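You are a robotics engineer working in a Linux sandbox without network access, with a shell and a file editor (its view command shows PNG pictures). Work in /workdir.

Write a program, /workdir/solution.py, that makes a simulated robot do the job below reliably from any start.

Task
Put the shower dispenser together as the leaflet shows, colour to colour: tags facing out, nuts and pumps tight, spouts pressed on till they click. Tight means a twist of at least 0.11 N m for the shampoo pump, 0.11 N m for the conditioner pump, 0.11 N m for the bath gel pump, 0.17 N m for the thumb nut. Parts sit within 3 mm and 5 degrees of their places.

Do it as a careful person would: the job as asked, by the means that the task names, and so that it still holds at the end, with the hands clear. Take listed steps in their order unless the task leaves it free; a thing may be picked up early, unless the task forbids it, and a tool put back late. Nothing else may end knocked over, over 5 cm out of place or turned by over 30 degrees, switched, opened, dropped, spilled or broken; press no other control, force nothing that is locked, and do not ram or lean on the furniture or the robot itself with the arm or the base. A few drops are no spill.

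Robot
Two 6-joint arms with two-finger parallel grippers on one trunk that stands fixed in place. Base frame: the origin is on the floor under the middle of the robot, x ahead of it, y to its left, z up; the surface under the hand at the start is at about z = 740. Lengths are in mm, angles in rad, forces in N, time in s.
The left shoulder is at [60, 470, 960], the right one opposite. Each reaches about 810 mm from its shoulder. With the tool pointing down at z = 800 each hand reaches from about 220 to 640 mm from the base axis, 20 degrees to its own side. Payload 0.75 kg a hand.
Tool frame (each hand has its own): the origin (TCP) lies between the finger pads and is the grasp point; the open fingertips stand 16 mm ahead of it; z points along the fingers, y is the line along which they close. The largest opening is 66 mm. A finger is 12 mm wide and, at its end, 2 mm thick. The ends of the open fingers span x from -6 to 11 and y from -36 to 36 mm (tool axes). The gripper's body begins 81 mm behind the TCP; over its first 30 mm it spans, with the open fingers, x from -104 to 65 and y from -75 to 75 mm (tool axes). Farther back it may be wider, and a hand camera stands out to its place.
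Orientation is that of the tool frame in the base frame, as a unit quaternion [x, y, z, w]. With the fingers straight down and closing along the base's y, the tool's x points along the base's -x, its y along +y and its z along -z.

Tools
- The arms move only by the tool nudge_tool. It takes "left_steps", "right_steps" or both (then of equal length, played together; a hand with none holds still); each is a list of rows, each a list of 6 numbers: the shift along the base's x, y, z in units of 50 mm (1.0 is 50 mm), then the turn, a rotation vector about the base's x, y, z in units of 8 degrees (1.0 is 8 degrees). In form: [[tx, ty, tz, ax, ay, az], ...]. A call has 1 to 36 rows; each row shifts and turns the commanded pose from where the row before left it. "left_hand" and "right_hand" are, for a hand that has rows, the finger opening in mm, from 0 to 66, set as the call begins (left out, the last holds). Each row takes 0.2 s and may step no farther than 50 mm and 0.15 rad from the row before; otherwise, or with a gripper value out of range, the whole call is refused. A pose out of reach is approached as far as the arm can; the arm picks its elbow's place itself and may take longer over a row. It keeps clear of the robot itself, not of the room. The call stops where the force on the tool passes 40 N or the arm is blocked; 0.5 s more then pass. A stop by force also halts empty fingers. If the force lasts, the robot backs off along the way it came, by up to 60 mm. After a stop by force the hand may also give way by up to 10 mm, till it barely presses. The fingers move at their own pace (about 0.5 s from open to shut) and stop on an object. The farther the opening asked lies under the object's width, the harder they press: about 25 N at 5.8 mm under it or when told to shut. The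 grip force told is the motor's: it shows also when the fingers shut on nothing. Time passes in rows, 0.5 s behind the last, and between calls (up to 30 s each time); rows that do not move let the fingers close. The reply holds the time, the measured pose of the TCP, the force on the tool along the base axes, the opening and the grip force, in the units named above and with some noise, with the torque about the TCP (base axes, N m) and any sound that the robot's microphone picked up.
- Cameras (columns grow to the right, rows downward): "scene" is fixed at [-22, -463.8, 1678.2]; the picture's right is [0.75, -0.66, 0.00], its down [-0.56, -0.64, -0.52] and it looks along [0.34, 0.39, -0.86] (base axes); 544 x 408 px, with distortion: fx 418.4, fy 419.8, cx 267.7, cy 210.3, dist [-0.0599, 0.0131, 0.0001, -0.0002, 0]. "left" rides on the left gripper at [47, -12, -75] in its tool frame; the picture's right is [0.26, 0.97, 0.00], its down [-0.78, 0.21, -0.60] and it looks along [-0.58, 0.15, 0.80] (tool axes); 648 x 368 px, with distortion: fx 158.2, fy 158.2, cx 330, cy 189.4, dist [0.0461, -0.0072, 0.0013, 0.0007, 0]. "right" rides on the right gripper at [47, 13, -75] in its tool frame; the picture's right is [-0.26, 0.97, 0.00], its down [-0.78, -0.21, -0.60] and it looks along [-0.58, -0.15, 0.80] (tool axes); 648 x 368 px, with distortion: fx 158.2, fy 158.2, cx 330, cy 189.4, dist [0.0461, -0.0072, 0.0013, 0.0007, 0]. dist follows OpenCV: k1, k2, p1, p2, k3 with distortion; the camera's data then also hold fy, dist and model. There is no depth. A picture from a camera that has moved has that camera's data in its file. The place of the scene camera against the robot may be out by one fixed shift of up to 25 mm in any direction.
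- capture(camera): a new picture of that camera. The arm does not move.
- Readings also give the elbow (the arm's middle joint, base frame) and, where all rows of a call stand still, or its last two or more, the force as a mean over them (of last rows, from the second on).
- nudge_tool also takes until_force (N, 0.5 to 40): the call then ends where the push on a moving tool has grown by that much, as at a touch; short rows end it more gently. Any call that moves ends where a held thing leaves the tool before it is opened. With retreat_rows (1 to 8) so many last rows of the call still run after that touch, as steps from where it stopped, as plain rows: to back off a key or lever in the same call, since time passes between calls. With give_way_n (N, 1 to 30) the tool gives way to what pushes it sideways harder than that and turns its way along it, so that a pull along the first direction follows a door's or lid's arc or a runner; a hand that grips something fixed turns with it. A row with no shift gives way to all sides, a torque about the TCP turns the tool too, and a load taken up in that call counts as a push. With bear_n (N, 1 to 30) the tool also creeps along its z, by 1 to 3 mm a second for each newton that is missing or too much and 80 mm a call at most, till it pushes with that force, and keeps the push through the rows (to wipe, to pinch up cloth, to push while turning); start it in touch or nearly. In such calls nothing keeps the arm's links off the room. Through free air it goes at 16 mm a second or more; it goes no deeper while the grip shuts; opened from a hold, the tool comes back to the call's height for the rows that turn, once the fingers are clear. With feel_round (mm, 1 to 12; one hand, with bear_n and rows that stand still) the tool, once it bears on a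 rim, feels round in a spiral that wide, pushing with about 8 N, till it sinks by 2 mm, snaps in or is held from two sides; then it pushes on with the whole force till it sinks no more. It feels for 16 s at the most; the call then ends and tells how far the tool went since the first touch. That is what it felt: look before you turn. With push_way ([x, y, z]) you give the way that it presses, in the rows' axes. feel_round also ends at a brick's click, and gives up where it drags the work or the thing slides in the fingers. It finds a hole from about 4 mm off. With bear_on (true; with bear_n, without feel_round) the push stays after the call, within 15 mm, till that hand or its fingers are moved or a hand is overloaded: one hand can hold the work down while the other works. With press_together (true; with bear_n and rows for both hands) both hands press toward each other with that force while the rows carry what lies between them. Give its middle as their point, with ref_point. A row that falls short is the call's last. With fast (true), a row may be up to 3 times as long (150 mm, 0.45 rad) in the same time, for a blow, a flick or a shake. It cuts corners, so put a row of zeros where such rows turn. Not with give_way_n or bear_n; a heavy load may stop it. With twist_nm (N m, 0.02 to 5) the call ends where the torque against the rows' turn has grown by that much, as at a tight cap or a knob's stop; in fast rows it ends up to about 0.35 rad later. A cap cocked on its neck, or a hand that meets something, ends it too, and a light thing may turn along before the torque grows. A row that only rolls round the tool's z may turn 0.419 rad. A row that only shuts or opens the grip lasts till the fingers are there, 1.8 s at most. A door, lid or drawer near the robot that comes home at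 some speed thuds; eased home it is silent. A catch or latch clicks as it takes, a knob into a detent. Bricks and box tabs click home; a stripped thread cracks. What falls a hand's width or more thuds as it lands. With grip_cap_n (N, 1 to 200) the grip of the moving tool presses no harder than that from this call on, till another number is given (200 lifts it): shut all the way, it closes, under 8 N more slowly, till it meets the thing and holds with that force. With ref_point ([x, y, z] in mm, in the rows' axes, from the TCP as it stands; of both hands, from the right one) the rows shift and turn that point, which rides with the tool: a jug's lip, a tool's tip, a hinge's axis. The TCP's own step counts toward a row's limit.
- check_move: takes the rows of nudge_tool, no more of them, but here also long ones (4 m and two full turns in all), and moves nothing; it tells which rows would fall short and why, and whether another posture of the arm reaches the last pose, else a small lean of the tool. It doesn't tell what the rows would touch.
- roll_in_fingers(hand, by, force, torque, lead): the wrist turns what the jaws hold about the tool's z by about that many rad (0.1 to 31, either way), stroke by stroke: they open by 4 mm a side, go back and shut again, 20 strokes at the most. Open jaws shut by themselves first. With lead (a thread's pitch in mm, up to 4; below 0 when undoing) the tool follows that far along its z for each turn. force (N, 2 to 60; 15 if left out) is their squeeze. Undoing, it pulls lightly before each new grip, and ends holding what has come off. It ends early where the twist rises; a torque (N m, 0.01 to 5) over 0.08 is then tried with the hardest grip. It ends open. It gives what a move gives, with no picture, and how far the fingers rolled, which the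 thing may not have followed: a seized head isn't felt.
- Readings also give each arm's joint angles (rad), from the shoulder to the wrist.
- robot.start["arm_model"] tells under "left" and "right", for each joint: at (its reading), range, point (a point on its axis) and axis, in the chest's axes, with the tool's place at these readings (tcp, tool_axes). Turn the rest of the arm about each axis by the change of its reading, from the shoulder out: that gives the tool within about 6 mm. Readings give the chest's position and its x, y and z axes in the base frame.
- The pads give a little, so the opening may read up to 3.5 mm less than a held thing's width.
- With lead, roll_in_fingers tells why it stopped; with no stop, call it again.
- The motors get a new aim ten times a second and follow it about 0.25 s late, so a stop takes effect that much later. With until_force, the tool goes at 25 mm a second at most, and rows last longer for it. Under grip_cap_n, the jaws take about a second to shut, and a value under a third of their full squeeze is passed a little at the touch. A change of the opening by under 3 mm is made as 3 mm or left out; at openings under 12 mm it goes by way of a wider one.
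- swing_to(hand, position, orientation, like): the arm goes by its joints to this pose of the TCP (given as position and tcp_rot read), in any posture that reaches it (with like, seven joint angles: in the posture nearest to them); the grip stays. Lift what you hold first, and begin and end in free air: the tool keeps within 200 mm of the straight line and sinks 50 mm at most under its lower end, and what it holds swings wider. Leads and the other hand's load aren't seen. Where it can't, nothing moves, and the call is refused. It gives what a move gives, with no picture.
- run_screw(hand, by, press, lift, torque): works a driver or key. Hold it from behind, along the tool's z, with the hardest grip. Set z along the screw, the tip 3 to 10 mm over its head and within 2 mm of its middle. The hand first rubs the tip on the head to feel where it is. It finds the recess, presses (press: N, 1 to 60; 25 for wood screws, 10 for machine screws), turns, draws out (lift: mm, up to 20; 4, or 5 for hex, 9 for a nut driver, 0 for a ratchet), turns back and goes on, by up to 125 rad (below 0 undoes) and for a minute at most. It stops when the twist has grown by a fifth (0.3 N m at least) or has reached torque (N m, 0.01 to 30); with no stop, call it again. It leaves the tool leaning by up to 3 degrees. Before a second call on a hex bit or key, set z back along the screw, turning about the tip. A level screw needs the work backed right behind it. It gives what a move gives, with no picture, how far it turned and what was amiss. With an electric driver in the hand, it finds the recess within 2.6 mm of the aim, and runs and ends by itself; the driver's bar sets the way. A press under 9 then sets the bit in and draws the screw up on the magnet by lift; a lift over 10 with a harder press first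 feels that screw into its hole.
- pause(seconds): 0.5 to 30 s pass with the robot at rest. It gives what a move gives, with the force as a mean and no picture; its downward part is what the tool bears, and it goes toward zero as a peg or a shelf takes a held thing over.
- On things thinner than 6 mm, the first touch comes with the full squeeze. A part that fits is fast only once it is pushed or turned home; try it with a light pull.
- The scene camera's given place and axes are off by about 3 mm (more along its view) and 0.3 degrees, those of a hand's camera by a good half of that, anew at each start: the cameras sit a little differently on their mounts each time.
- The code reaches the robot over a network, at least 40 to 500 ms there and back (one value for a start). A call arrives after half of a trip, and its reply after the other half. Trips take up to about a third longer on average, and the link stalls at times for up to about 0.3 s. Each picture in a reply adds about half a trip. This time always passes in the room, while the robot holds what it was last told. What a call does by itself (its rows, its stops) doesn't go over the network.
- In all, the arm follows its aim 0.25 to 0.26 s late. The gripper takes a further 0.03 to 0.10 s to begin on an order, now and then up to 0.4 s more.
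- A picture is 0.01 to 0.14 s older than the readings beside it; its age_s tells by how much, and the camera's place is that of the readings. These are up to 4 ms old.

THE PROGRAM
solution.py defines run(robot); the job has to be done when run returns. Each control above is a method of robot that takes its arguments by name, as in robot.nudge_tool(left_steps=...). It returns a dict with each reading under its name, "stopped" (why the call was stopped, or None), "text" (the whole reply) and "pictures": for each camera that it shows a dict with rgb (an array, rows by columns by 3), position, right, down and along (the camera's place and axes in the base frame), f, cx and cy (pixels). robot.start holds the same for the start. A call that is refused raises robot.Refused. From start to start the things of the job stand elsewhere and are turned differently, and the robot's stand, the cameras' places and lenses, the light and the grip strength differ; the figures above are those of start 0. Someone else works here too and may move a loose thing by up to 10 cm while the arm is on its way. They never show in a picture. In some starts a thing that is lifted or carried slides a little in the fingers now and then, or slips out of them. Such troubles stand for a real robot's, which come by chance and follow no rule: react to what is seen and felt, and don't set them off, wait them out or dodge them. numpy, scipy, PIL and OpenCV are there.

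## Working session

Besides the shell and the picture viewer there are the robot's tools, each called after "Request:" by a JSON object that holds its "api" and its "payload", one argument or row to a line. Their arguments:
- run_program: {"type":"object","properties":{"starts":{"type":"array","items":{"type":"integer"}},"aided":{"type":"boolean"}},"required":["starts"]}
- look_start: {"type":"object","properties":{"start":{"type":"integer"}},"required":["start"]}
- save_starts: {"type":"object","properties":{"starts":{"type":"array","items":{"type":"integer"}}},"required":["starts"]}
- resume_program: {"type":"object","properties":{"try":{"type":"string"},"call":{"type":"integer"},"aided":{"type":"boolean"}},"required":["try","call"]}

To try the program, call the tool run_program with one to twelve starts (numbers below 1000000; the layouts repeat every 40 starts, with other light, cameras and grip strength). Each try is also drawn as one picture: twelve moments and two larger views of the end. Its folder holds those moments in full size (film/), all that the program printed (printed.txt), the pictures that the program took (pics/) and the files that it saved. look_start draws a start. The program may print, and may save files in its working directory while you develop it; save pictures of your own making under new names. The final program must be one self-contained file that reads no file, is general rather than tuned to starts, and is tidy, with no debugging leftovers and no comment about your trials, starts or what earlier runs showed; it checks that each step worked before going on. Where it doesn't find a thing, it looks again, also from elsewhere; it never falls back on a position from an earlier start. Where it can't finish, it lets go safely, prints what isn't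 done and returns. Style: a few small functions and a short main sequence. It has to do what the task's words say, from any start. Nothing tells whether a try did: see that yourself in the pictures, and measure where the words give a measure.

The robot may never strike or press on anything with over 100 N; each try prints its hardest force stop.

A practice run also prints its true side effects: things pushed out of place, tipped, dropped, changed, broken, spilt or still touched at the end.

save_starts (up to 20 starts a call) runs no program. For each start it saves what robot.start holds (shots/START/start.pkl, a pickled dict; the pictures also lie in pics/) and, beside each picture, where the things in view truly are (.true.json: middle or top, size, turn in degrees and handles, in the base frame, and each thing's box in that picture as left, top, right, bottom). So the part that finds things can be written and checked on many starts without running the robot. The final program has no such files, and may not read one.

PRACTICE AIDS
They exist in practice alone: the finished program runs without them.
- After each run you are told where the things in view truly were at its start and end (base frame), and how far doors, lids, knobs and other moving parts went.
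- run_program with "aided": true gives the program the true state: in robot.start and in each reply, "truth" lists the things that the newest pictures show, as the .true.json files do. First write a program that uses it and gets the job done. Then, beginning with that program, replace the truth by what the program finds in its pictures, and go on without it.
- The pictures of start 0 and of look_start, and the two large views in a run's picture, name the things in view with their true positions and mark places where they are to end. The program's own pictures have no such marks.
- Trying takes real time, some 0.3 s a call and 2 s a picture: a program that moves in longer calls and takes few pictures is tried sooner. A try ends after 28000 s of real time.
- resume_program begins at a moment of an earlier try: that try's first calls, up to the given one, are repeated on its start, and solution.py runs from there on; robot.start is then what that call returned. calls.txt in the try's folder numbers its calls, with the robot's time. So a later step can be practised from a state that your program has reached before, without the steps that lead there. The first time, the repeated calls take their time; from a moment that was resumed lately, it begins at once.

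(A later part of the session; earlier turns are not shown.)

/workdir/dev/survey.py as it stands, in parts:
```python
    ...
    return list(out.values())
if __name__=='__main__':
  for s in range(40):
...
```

View /workdir/view/lay.png

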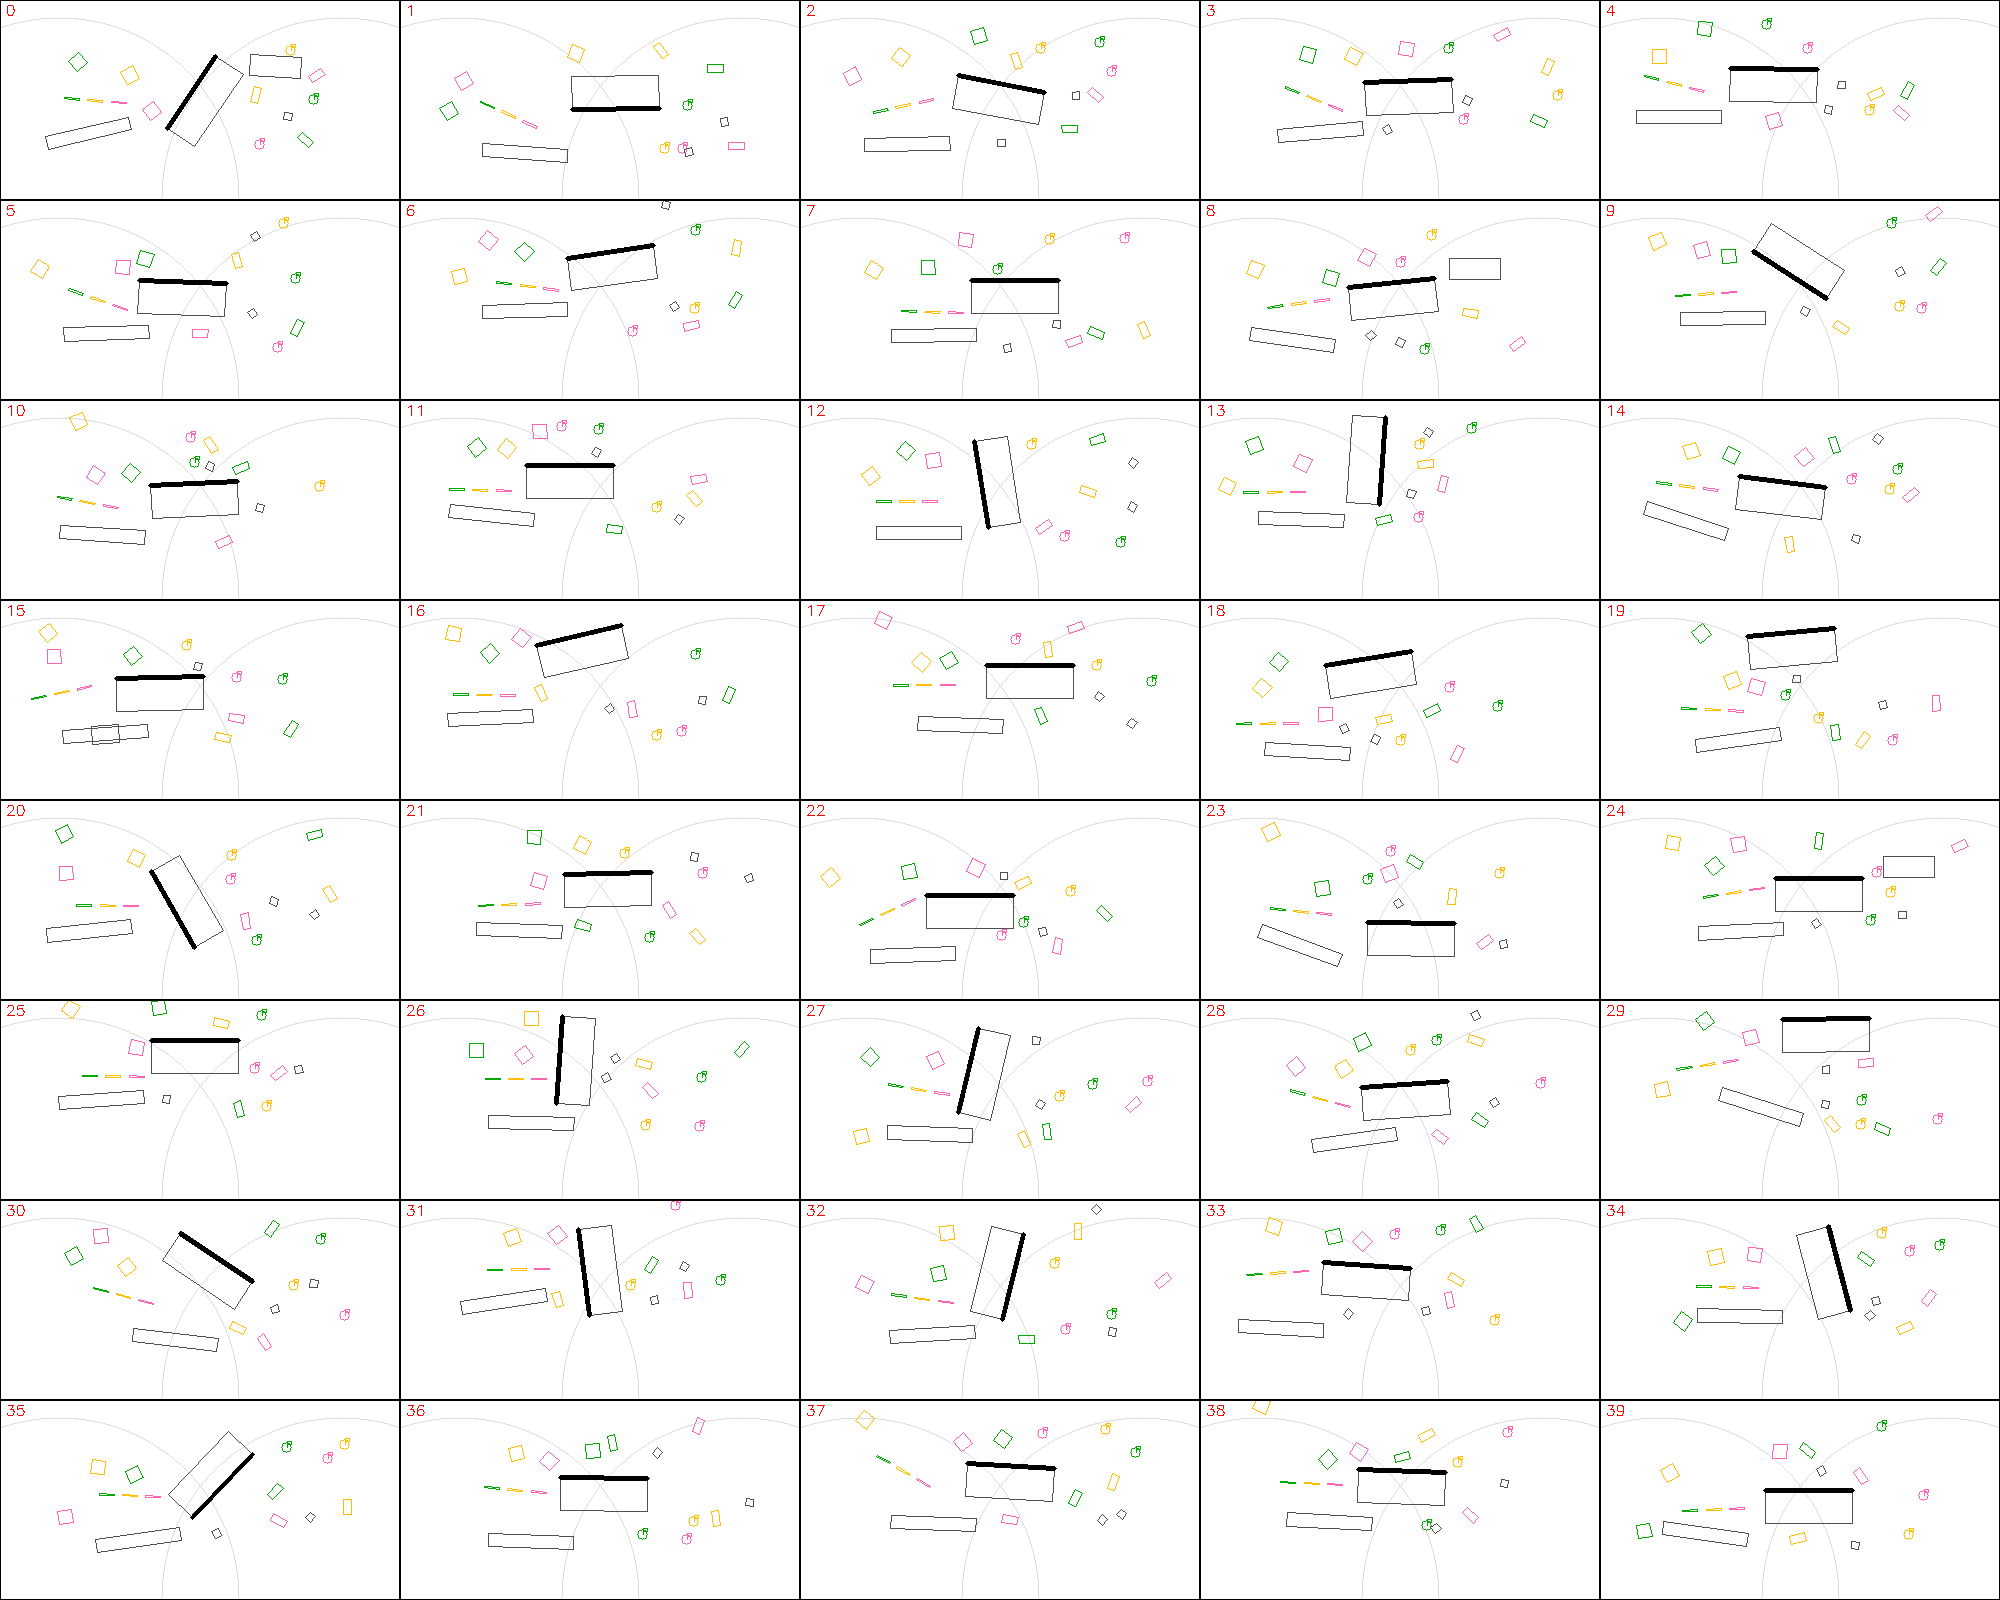

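```bash
cd /workdir; cat > dev/cam.py <<'E'
import numpy as np,cv2,pickle,json
def K(p): return np.array([[p['f'],0,p['cx']],[0,p['fy'],p['cy']],[0,0,1.]])
def RC(p): return np.array([p['right'],p['down'],p['along']],float).T
def ray(p,uv):
    n=cv2.undistortPointsIter(np.array(uv,float).reshape(-1,1,2),K(p),np.array(p['dist'],float),None,None,(3,50,1e-9)).reshape(-1,2)
    d=np.c_[n,np.ones(len(n))]@RC(p).T
    return d/np.linalg.norm(d,axis=1)[:,None]
def onz(p,uv,z):
    d=ray(p,uv);o=np.array(p['position'])
    return o+d*((z-o[2])/d[:,2])[:,None]
def proj(p,X):
    c=(np.atleast_2d(X)-np.array(p['position']))@RC(p)
    return cv2.projectPoints(c.astype(float),np.zeros(3),np.zeros(3),K(p),np.array(p['dist'],float))[0].reshape(-1,2)
def tri(obs):
    A=np.zeros((3,3));b=np.zeros(3)
    for p,uv in obs:
        d=ray(p,uv)[0];M=np.eye(3)-np.outer(d,d);A+=M;b+=M@np.array(p['position'])
    return np.linalg.solve(A,b)
def start(s): return pickle.load(open(f'/workdir/shots/{s}/start.pkl','rb'))
E
python3 - <<'E'
import sys; sys.path.insert(0,'/workdir/dev')
from cam import *
d=start(0);S=d['pictures']['scene'];L=d['pictures']['left']
print(onz(S,[(300,115),(402,206)],740))
print(tri([(S,(348,22)),(L,(278,354))]), tri([(S,(300,115)),(L,(310,233))]))
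print(onz(S,[(236,4),(77,88)],740))
cv2.imwrite('/workdir/view/a.png',cv2.resize(start(6)['pictures']['scene']['rgb'][25:170,160:345,::-1],None,fx=6,fy=6,interpolation=cv2.INTER_CUBIC))
for s in range(0,40,4):
    d=start(s); print(s,d['chest position'],d['chest axes'],d['arm_model']['left']['point'][1],d['arm_model']['right']['point'][1],[ (d['pictures'][h]['f'],d['pictures'][h]['cx'],d['pictures'][h]['cy'],list(d['pictures'][h]['dist'][:2])) for h in('left','right')])
E
```

```text
[[ 647.47913411  150.8078148   740.        ]
 [ 627.37491737 -263.12246067  740.        ]]
[ 716.44896881   87.11080893 1063.07773688] [595.71804402 104.87562565 835.3226278 ]
[[861.49486995 726.88837438 740.        ]
 [190.04330284 716.18230615 740.        ]]
0 [-0.0, -0.0, 960.0] [[1.0, 0.0, 0.0], [0.0, 1.0, 0.0], [0.0, 0.0, 1.0]] [60.0, 470.0, 0.0] [60.0, -470.0, 0.0] [(158.2, 330.0, 189.4, [np.float64(0.0461), np.float64(-0.0072)]), (158.2, 330.0, 189.4, [np.float64(0.0461), np.float64(-0.0072)])]
4 [-0.0, -0.1, 959.9] [[1.0, 0.0, 0.0], [0.0, 1.0, 0.0], [0.0, 0.0, 1.0]] [60.0, 470.0, 0.0] [60.0, -470.0, 0.0] [(158.2, 330.0, 189.4, [np.float64(0.0461), np.float64(-0.0072)]), (158.2, 330.0, 189.4, [np.float64(0.0461), np.float64(-0.0072)])]
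8 [-0.1, -0.1, 959.9] [[1.0, 0.0, 0.0], [0.0, 1.0, 0.0], [0.0, 0.0, 1.0]] [60.0, 470.0, 0.0] [60.0, -470.0, 0.0] [(158.2, 330.0, 189.4, [np.float64(0.0461), np.float64(-0.0072)]), (158.2, 330.0, 189.4, [np.float64(0.0461), np.float64(-0.0072)])]
12 [-0.1, 0.1, 960.0] [[1.0, -0.0002, 0.0], [0.0002, 1.0, 0.0], [0.0, 0.0, 1.0]] [60.0, 470.0, 0.0] [60.0, -470.0, 0.0] [(158.2, 330.0, 189.4, [np.float64(0.0461), np.float64(-0.0072)]), (158.2, 330.0, 189.4, [np.float64(0.0461), np.float64(-0.0072)])]
16 [0.1, 0.0, 960.0] [[1.0, -0.0002, 0.0], [0.0002, 1.0, 0.0], [0.0, 0.0, 1.0]] [60.0, 470.0, 0.0] [60.0, -470.0, 0.0] [(158.2, 330.0, 189.4, [np.float64(0.0461), np.float64(-0.0072)]), (158.2, 330.0, 189.4, [np.float64(0.0461), np.float64(-0.0072)])]
20 [0.2, 0.1, 960.0] [[1.0, -0.0002, 0.0], [0.0002, 1.0, 0.0], [0.0, 0.0, 1.0]] [60.0, 470.0, 0.0] [60.0, -470.0, 0.0] [(158.2, 330.0, 189.4, [np.float64(0.0461), np.float64(-0.0072)]), (158.2, 330.0, 189.4, [np.float64(0.0461), np.float64(-0.0072)])]
24 [-0.1, -0.0, 959.9] [[1.0, -0.0002, 0.0], [0.0002, 1.0, 0.0], [0.0, 0.0, 1.0]] [60.0, 470.0, 0.0] [60.0, -470.0, 0.0] [(158.2, 330.0, 189.4, [np.float64(0.0461), np.float64(-0.0072)]), (158.2, 330.0, 189.4, [np.float64(0.0461), np.float64(-0.0072)])]
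28 [-0.1, 0.0, 960.0] [[1.0, -0.0002, 0.0], [0.0002, 1.0, 0.0], [0.0, 0.0, 1.0]] [60.0, 470.0, 0.0] [60.0, -470.0, 0.0] [(158.2, 330.0, 189.4, [np.float64(0.0461), np.float64(-0.0072)]), (158.2, 330.0, 189.4, [np.float64(0.0461), np.float64(-0.0072)])]
32 [-0.0, -0.0, 960.1] [[1.0, 0.0, 0.0], [0.0, 1.0, 0.0], [0.0, 0.0, 1.0]] [60.0, 470.0, 0.0] [60.0, -470.0, 0.0] [(158.2, 330.0, 189.4, [np.float64(0.0461), np.float64(-0.0072)]), (158.2, 330.0, 189.4, [np.float64(0.0461), np.float64(-0.0072)])]
36 [0.0, 0.0, 960.0] [[1.0, 0.0, 0.0], [0.0, 1.0, 0.0], [0.0, 0.0, 1.0]] [60.0, 470.0, 0.0] [60.0, -470.0, 0.0] [(158.2, 330.0, 189.4, [np.float64(0.0461), np.float64(-0.0072)]), (158.2, 330.0, 189.4, [np.float64(0.0461), np.float64(-0.0072)])]
```

View /workdir/view/a.png

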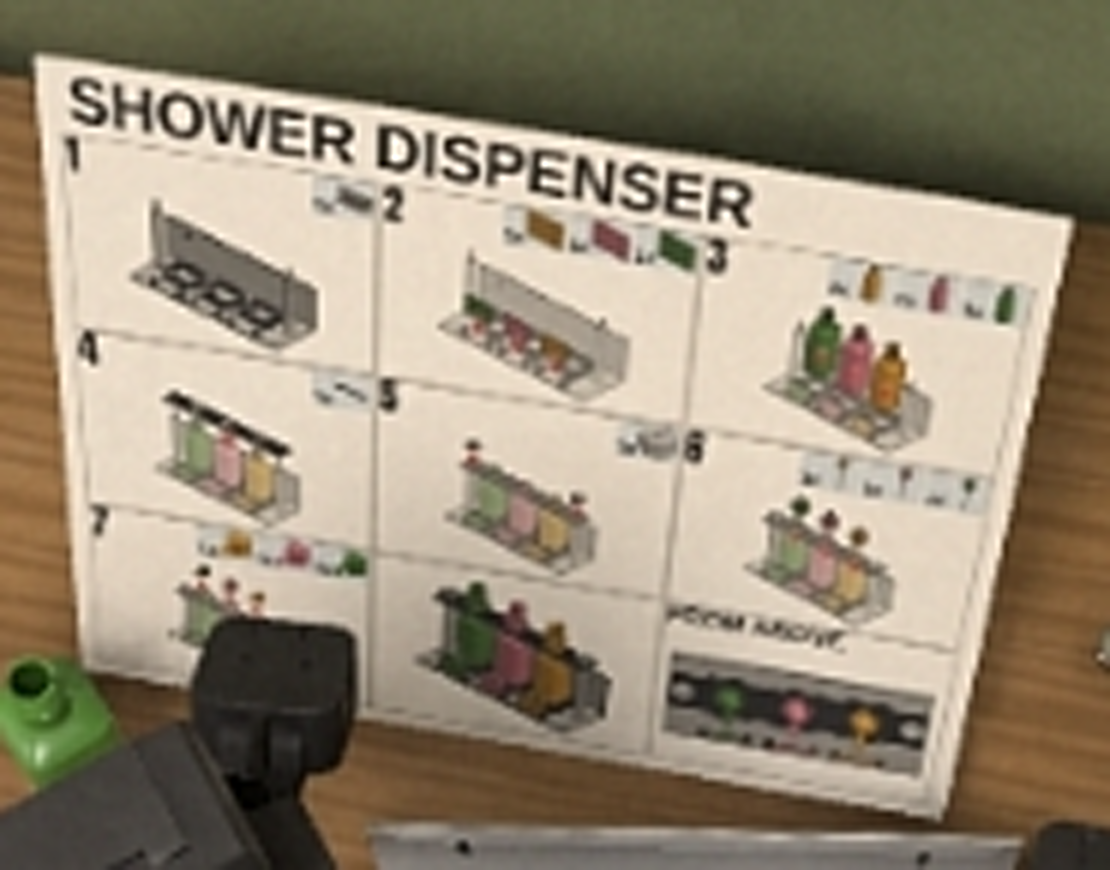

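```bash
cd /workdir; cat > solution.py <<'E'
import numpy as np, time, os, sys
from scipy.spatial.transform import Rotation as Rot
def pose(r,h): return np.array(r[h+'_position']),Rot.from_quat(r[h+'_tcp_rot'])
def run(robot):
    print(os.getcwd(), os.listdir('.'), sys.version, os.cpu_count(), os.path.exists('/workdir/dev'))
    print([a for a in dir(robot) if not a.startswith('_')])
    r=robot.start
    h='left'
    cp,cR=pose(r,h)
    def go(p,R):
        nonlocal cp,cR,r
        d=np.array(p)-cp; w=(R*cR.inv()).as_rotvec()
        n=int(max(np.linalg.norm(d)/30,np.linalg.norm(w)/0.12))+1
        row=list(d/n/50)+list(np.degrees(w)/n/8)
        t=time.time()
        r=robot.nudge_tool(**{h+'_steps':[row]*n})
        cp,cR=np.array(p,float),R
        mp,mR=pose(r,h)
        print('go',p,'err',(mp-cp).round(1),np.degrees((mR*cR.inv()).as_rotvec()).round(2),r['stopped'],r['time'],r[h+'_wrist_force'],list(r.get('pictures',{})),round(time.time()-t,2))
    down=Rot.from_quat([0,1,0,0])
    R=Rot.from_euler('y',-25,degrees=True)*down
    go([450,40,1000],R)
    print(r['text']); print(r.keys())
    c=robot.capture(camera='left'); print(c['text'],c.keys())
    robot.capture(camera='scene')
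    for i in range(3):
        r=robot.nudge_tool(left_steps=[[0]*6]); print(r['left_position'],r['left_wrist_force'],r['left_joint angles'])
    print(robot.check_move(left_steps=[[8,0,0,0,0,0]]))
    for x,z in((600,1000),(560,930)):
      for y in (70,-50,-150):
        go([x,y,z],R)
        robot.capture(camera='left')
    for a in ['nudge_tool','roll_in_fingers','swing_to','pause']:
        print(a,getattr(robot,a).__doc__)
E
```

```text
(no output)
```

Request:
{"api": "run_program", "payload": {
  "starts": [0],
  "aided": true
}}

```text
start 0: the program ran to its end; ended at 19 s after 19 calls; force stops 0; side effects: none; picture: runs/004_start0/film.png
truly, at the start (base frame, mm): dispenser holder middle [378.0, -17.0, 809.0], turned -34.0 degrees; shampoo refill middle [510.0, 406.0, 809.0], turned -137.0 degrees; shampoo tag middle [388.0, 427.0, 762.0], turned -95.0 degrees; conditioner refill middle [347.0, 161.0, 809.0], turned 35.0 degrees; conditioner tag middle [375.0, 271.0, 762.0], turned -95.0 degrees; bath gel refill middle [466.0, 233.0, 809.0], turned 118.0 degrees; bath gel tag middle [381.0, 349.0, 762.0], turned -95.0 degrees; lock plate middle [273.0, 373.0, 755.0], turned -77.0 degrees; shampoo pump middle [384.0, -379.0, 751.0], turned 116.0 degrees; shampoo spout middle [250.0, -351.0, 750.0], turned -43.0 degrees; conditioner pump middle [236.0, -197.0, 751.0], turned -76.0 degrees; conditioner spout middle [465.0, -389.0, 750.0], turned 35.0 degrees; bath gel pump middle [548.0, -303.0, 751.0], turned -178.0 degrees; bath gel spout middle [401.0, -186.0, 750.0], turned -105.0 degrees; thumb nut middle [329.0, -294.0, 746.0], turned 82.0 degrees; pump stand middle [494.0, -252.0, 800.0], turned -93.0 degrees
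truly, at the end (base frame, mm): dispenser holder middle [378.0, -17.0, 809.0], turned -34.0 degrees; shampoo refill middle [510.0, 406.0, 809.0], turned -137.0 degrees; shampoo tag middle [388.0, 427.0, 762.0], turned -95.0 degrees; conditioner refill middle [347.0, 161.0, 809.0], turned 35.0 degrees; conditioner tag middle [375.0, 271.0, 762.0], turned -95.0 degrees; bath gel refill middle [466.0, 233.0, 809.0], turned 118.0 degrees; bath gel tag middle [381.0, 349.0, 762.0], turned -95.0 degrees; lock plate middle [273.0, 373.0, 755.0], turned -77.0 degrees; shampoo pump middle [384.0, -379.0, 751.0], turned 116.0 degrees; shampoo spout middle [250.0, -351.0, 750.0], turned -43.0 degrees; conditioner pump middle [236.0, -197.0, 751.0], turned -76.0 degrees; conditioner spout middle [465.0, -389.0, 750.0], turned 35.0 degrees; bath gel pump middle [548.0, -303.0, 751.0], turned -178.0 degrees; bath gel spout middle [401.0, -186.0, 750.0], turned -105.0 degrees; thumb nut middle [573.0, -294.0, 746.0], turned -131.0 degrees; thumb nut middle [329.0, -294.0, 746.0], turned 82.0 degrees
 'size': [46.0, 46.0, 138.0], 'yaw': 35.0, 'tilt': 0, 'foot_top_z': [740.0, 878.0]}, {'name': 'conditioner tag', 'centre': [375.0, 271.0, 762.0], 'size': [50.0, 5.0, 34.0], 'yaw': -95.0, 'tilt': 0, 'foot_top_z': [745.0, 779.0]}, {'name': 'bath gel refill', 'centre': [466.0, 233.0, 809.0], 'size': [46.0, 46.0, 138.0], 'yaw': 118.0, 'tilt': 0, 'foot_top_z': [740.0, 878.0]}, {'name': 'bath gel tag', 'centre': [381.0, 349.0, 762.0], 'size': [50.0, 5.0, 34.0], 'yaw': -95.0, 'tilt': 0, 'foot_top_z': [745.0, 779.0]}, {'name': 'lock plate', 'centre': [273.0, 373.0, 755.0], 'size': [284.0, 44.0, 6.0], 'yaw': -77.0, 'tilt': 0, 'foot_top_z': [752.0, 758.0]}, {'name': 'shampoo pump', 'centre': [384.0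, -379.0, 751.0], 'size': [33.0, 33.0, 146.0], 'yaw': 116.0, 'tilt': 83, 'foot_top_z': [726.0, 776.0]}, {'name': 'shampoo spout', 'centre': [250.0, -351.0, 750.0], 'size': [25.0, 51.0, 20.0], 'yaw': -43.0, 'tilt': 0, 'foot_top_z': [740.0, 760.0]}, {'name': 'conditioner pump', 'centre': [236.0, -197.0, 751.0], 'size': [33.0, 33.0, 146.0], 'yaw': -76.0, 'tilt': 83, 'foot_top_z': [719.0, 783.0]}, {'name': 'conditioner spout', 'centre': [465.0, -389.0, 750.0], 'size': [25.0, 51.0, 20.0], 'yaw': 35.0, 'tilt': 0, 'foot_top_z': [740.0, 760.0]}, {'name': 'bath gel pump', 'centre': [548.0, -303.0, 751.0], 'size': [33.0, 33.0, 146.0], 'yaw': -178.0, 'tilt': 83, 'foot_top_z': [719.0, 783.0]}, {'name': 'bath gel spout', 'centre': [401.0, -186.0, 750.0], 'size': [25.0, 51.0, 20.0], 'yaw': -105.0, 'tilt': 0, 'foot_top_z': [740.0, 760.0]}, {'name': 'thumb nut', 'centre': [329.0, -294.0, 746.0], 'size': [25.0, 24.0, 12.0], 'yaw': 82.0, 'tilt': 0, 'foot_top_z': [740.0, 752.0]}, {'name': 'leaflet', 'centre': [729.0, -65.0, 873.0], 'size': [420.0, 193.0, 265.0], 'yaw': -95.0, 'tilt': 0, 'foot_top_z': [740.0, 1005.0]}], 'pictures': {}}
go [600, 70, 1000] err [-70.3 -14.    0.6] [-0.65 -0.18 -0.26] None 8.1 [1.4, -0.8, 0.8] [] 0.76
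go [600, -50, 1000] err [-69.8 105.6   0.2] [-0.65 -0.18 -0.26] None 9.8 [-3.4, 3.2, -0.1] [] 0.87
go [600, -150, 1000] err [-7.040e+01  2.059e+02 -1.000e-01] [-0.53  0.04 -0.24] None 11.3 [-2.3, 2.7, 0.2] [] 0.73
go [560, 70, 930] err [-71.6 202.7 -11.1] [ 0.07  1.35 -0.34] None 14.4 [4.9, -3.3, 0.3] [] 1.98
go [560, -50, 930] err [-72.3 209.3  -0.5] [-0.73  0.04 -0.4 ] None 16.6 [-5.2, 4.9, -0.6] [] 1.24
go [560, -150, 930] err [-70.2 210.5  -2. ] [-0.49  0.04 -0.46] None 18.7 [-5.6, 6.2, -1.2] [] 1.26
nudge_tool None
roll_in_fingers None
swing_to None
pause None
```

```bash
cd /workdir/runs/004_start0; ls -R . | head -80; cut -c1-700 printed.txt; cat calls.txt | cut -c1-200
```

```text
.:
calls.txt
film
film.png
pics
printed.txt
solution.py

./film:
00_0s.png
01_0s.png
02_3s.png
03_3s.png
04_3s.png
05_8s.png
06_8s.png
07_14s.png
08_14s.png
09_14s.png
10_19s.png
11_19s.png

./pics:
000_left.json
000_left.png
000_right.json
000_right.png
000_scene.json
000_scene.png
002_left.json
002_left.png
003_scene.json
003_scene.png
010_left.json
010_left.png
012_left.json
012_left.png
014_left.json
014_left.png
017_left.json
017_left.png
019_left.json
019_left.png
021_left.json
021_left.png
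/workdir/runs/004_start0 ['.link', 'solution.py', 'printed.txt', 'pics'] 3.13.15 (main, Aug  5 2026, 12:25:43) [GCC 15.3.0] 2 True
['Refused', 'start']
go [450, 40, 1000] err [-5.2  0.7  0.3] [-0.12  0.4  -0.5 ] None 2.1 [-5.4, 7.2, -2.2] [] 1.78
time: 2.1
left_position: [444.8, 40.7, 1000.3]
left_tcp_rot: [0.004, 0.977, -0.002, 0.213]
left_wrist_force: [-5.4, 7.2, -2.2]
left_moment: [0.06, 0.16, 0.05]
left_gripper_width: 65.9
left_grasp_force: 0.0
left_joint angles: [0.956, 0.627, 0.0, 0.899, -0.351, 1.368, 0.976]
left_elbow: [189.0, 286.8, 1168.0]
right_position: [395.6, -470.7, 1036.9]
right_tcp_rot: [-0.001, 1.0, 0.001, -0.005]
right_wrist_force: [-0.5, 0.1, -0.6]
right_moment: [-0.02, -0.13, -0.03]
right_gripper_width: 65.9
right_grasp_force: 0.1
right_joint angles: [-0.002, -0.068, 0.0, 1.728, 0.002, 1.492, -0.003]
right_elbow: [99.0, -470.0, 1263.1]
left joints allow a turn about the tool's z of: [4.014, -2.094]
chest position: [-0.0, -0.0, 960.0]
chest axes: [[1.0, 0.0, 0.0], [0.0, 1.0, 0.0], [0.0, 0.0, 1.0]]
dict_keys(['stopped', 'text', 'time', 'left_position', 'left_tcp_rot', 'left_wrist_force', 'left_moment', 'left_gripper_width', 'left_grasp_force', 'left_joint angles', 'left_elbow', 'right_position', 'right_tcp_rot', 'right_wrist_force', 'right_moment', 'right_gripper_width', 'right_grasp_force', 'right_joint angles', 'right_elbow', "left joints allow a turn about the tool's z of", 'chest position', 'chest axes', 'truth', 'pictures'])
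taken dict_keys(['stopped', 'text', 'taken', 'truth', 'pictures'])
[445.7, 40.6, 1000.4] [-4.6, 6.0, -2.2] [0.956, 0.628, 0.0, 0.895, -0.353, 1.365, 0.976]
[445.9, 40.5, 1000.4] [-4.1, 5.9, -1.3] [0.956, 0.628, 0.0, 0.895, -0.353, 1.365, 0.976]
[446.0, 40.5, 1000.5] [-4.6, 5.4, -1.1] [0.956, 0.628, 0.0, 0.895, -0.353, 1.365, 0.976]
{'stopped': None, 'text': 'left hand would fall short: row 1 (row 1: the arm is stretched; short by 337.0 mm and 0.0 rad; no clear posture reaches the last pose from here)', 'left hand would fall short': 'row 1 (row 1: the arm is stretched; short by 337.0 mm and 0.0 rad; no clear posture reaches the last pose from here)', 'truth': [{'name': 'dispenser holder', 'centre': [378.0, -17.0, 809.0], 'size': [290.0, 110.0, 138.0], 'yaw': -34.0, 'tilt': 0, 'foot_top_z': [740.0, 878.0]}, {'name': 'shampoo refill', 'centre': [510.0, 406.0, 809.0], 'size': [46.0, 46.0, 138.0], 'yaw': -137.0, 'tilt': 0, 'foot_top_z': [740.0, 878.0]}, {'name': 'shampoo tag', 'centre': [388.0, 427.0, 762.0], 'size': [50.0,
go [600, 70, 1000] err [-70.3 -14.    0.6] [-0.65 -0.18 -0.26] None 8.1 [1.4, -0.8, 0.8] [] 0.76
go [600, -50, 1000] err [-69.8 105.6   0.2] [-0.65 -0.18 -0.26] None 9.8 [-3.4, 3.2, -0.1] [] 0.87
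go [600, -150, 1000] err [-7.040e+01  2.059e+02 -1.000e-01] [-0.53  0.04 -0.24] None 11.3 [-2.3, 2.7, 0.2] [] 0.73
go [560, 70, 930] err [-71.6 202.7 -11.1] [ 0.07  1.35 -0.34] None 14.4 [4.9, -3.3, 0.3] [] 1.98
go [560, -50, 930] err [-72.3 209.3  -0.5] [-0.73  0.04 -0.4 ] None 16.6 [-5.2, 4.9, -0.6] [] 1.24
go [560, -150, 930] err [-70.2 210.5  -2. ] [-0.49  0.04 -0.46] None 18.7 [-5.6, 6.2, -1.2] [] 1.26
nudge_tool None
roll_in_fingers None
swing_to None
pause None
1 2.1 s nudge_tool
2 2.4 s capture
3 2.9 s capture
4 4.0 s nudge_tool
5 5.0 s nudge_tool
6 6.1 s nudge_tool
7 6.4 s check_move
8 8.1 s nudge_tool
9 8.4 s capture
10 9.8 s nudge_tool
11 10.1 s capture
12 11.3 s nudge_tool
13 11.6 s capture
14 14.4 s nudge_tool
15 14.7 s capture
16 16.6 s nudge_tool
17 16.9 s capture
18 18.7 s nudge_tool
19 19.0 s capture
```

View /workdir/runs/004_start0/film.png

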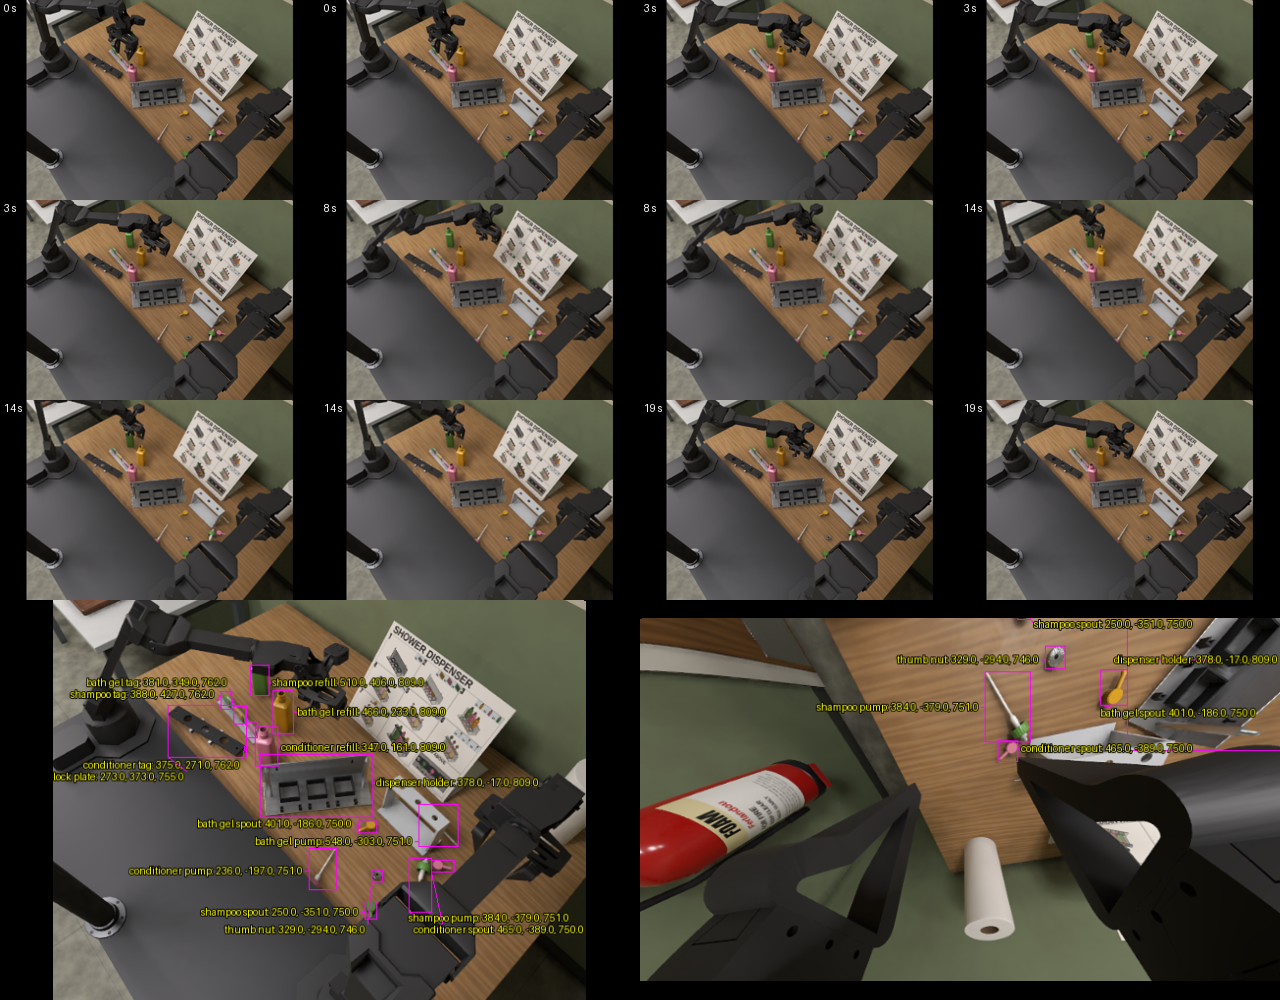

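```bash
cd /workdir; cat > dev/mont.py <<'E'
import cv2,numpy as np,sys
def mont(ims,cols,out,scale=1,rot=False,labels=None):
    L=[]
    for i,im in enumerate(ims):
        lab=labels[i] if labels else None
        if isinstance(im,str): lab=lab or im.split('/')[-1][:-4]; im=cv2.imread(im)
        if rot and im.shape[:2]==(368,648): im=im[::-1,::-1]
        if scale!=1: im=cv2.resize(im,None,fx=scale,fy=scale,interpolation=cv2.INTER_CUBIC if scale>1 else cv2.INTER_AREA)
        im=np.ascontiguousarray(im)
        if lab: cv2.putText(im,str(lab),(3,14),0,0.5,(0,255,255),1)
        L.append(im)
    h=max(i.shape[0] for i in L);w=max(i.shape[1] for i in L)
    rows=(len(L)+cols-1)//cols
    M=np.zeros((rows*h,cols*w,3),np.uint8)
    for k,i in enumerate(L): M[k//cols*h:k//cols*h+i.shape[0],k%cols*w:k%cols*w+i.shape[1]]=i
    cv2.imwrite(out,M)
if __name__=='__main__':
    mont(sys.argv[4:],int(sys.argv[1]),'/workdir/view/a.png',float(sys.argv[2]),sys.argv[3]=='r')
E
python3 dev/mont.py 1 2.2 r runs/004_start0/pics/010_left.png runs/004_start0/pics/021_left.png
```

```text
(no output)
```

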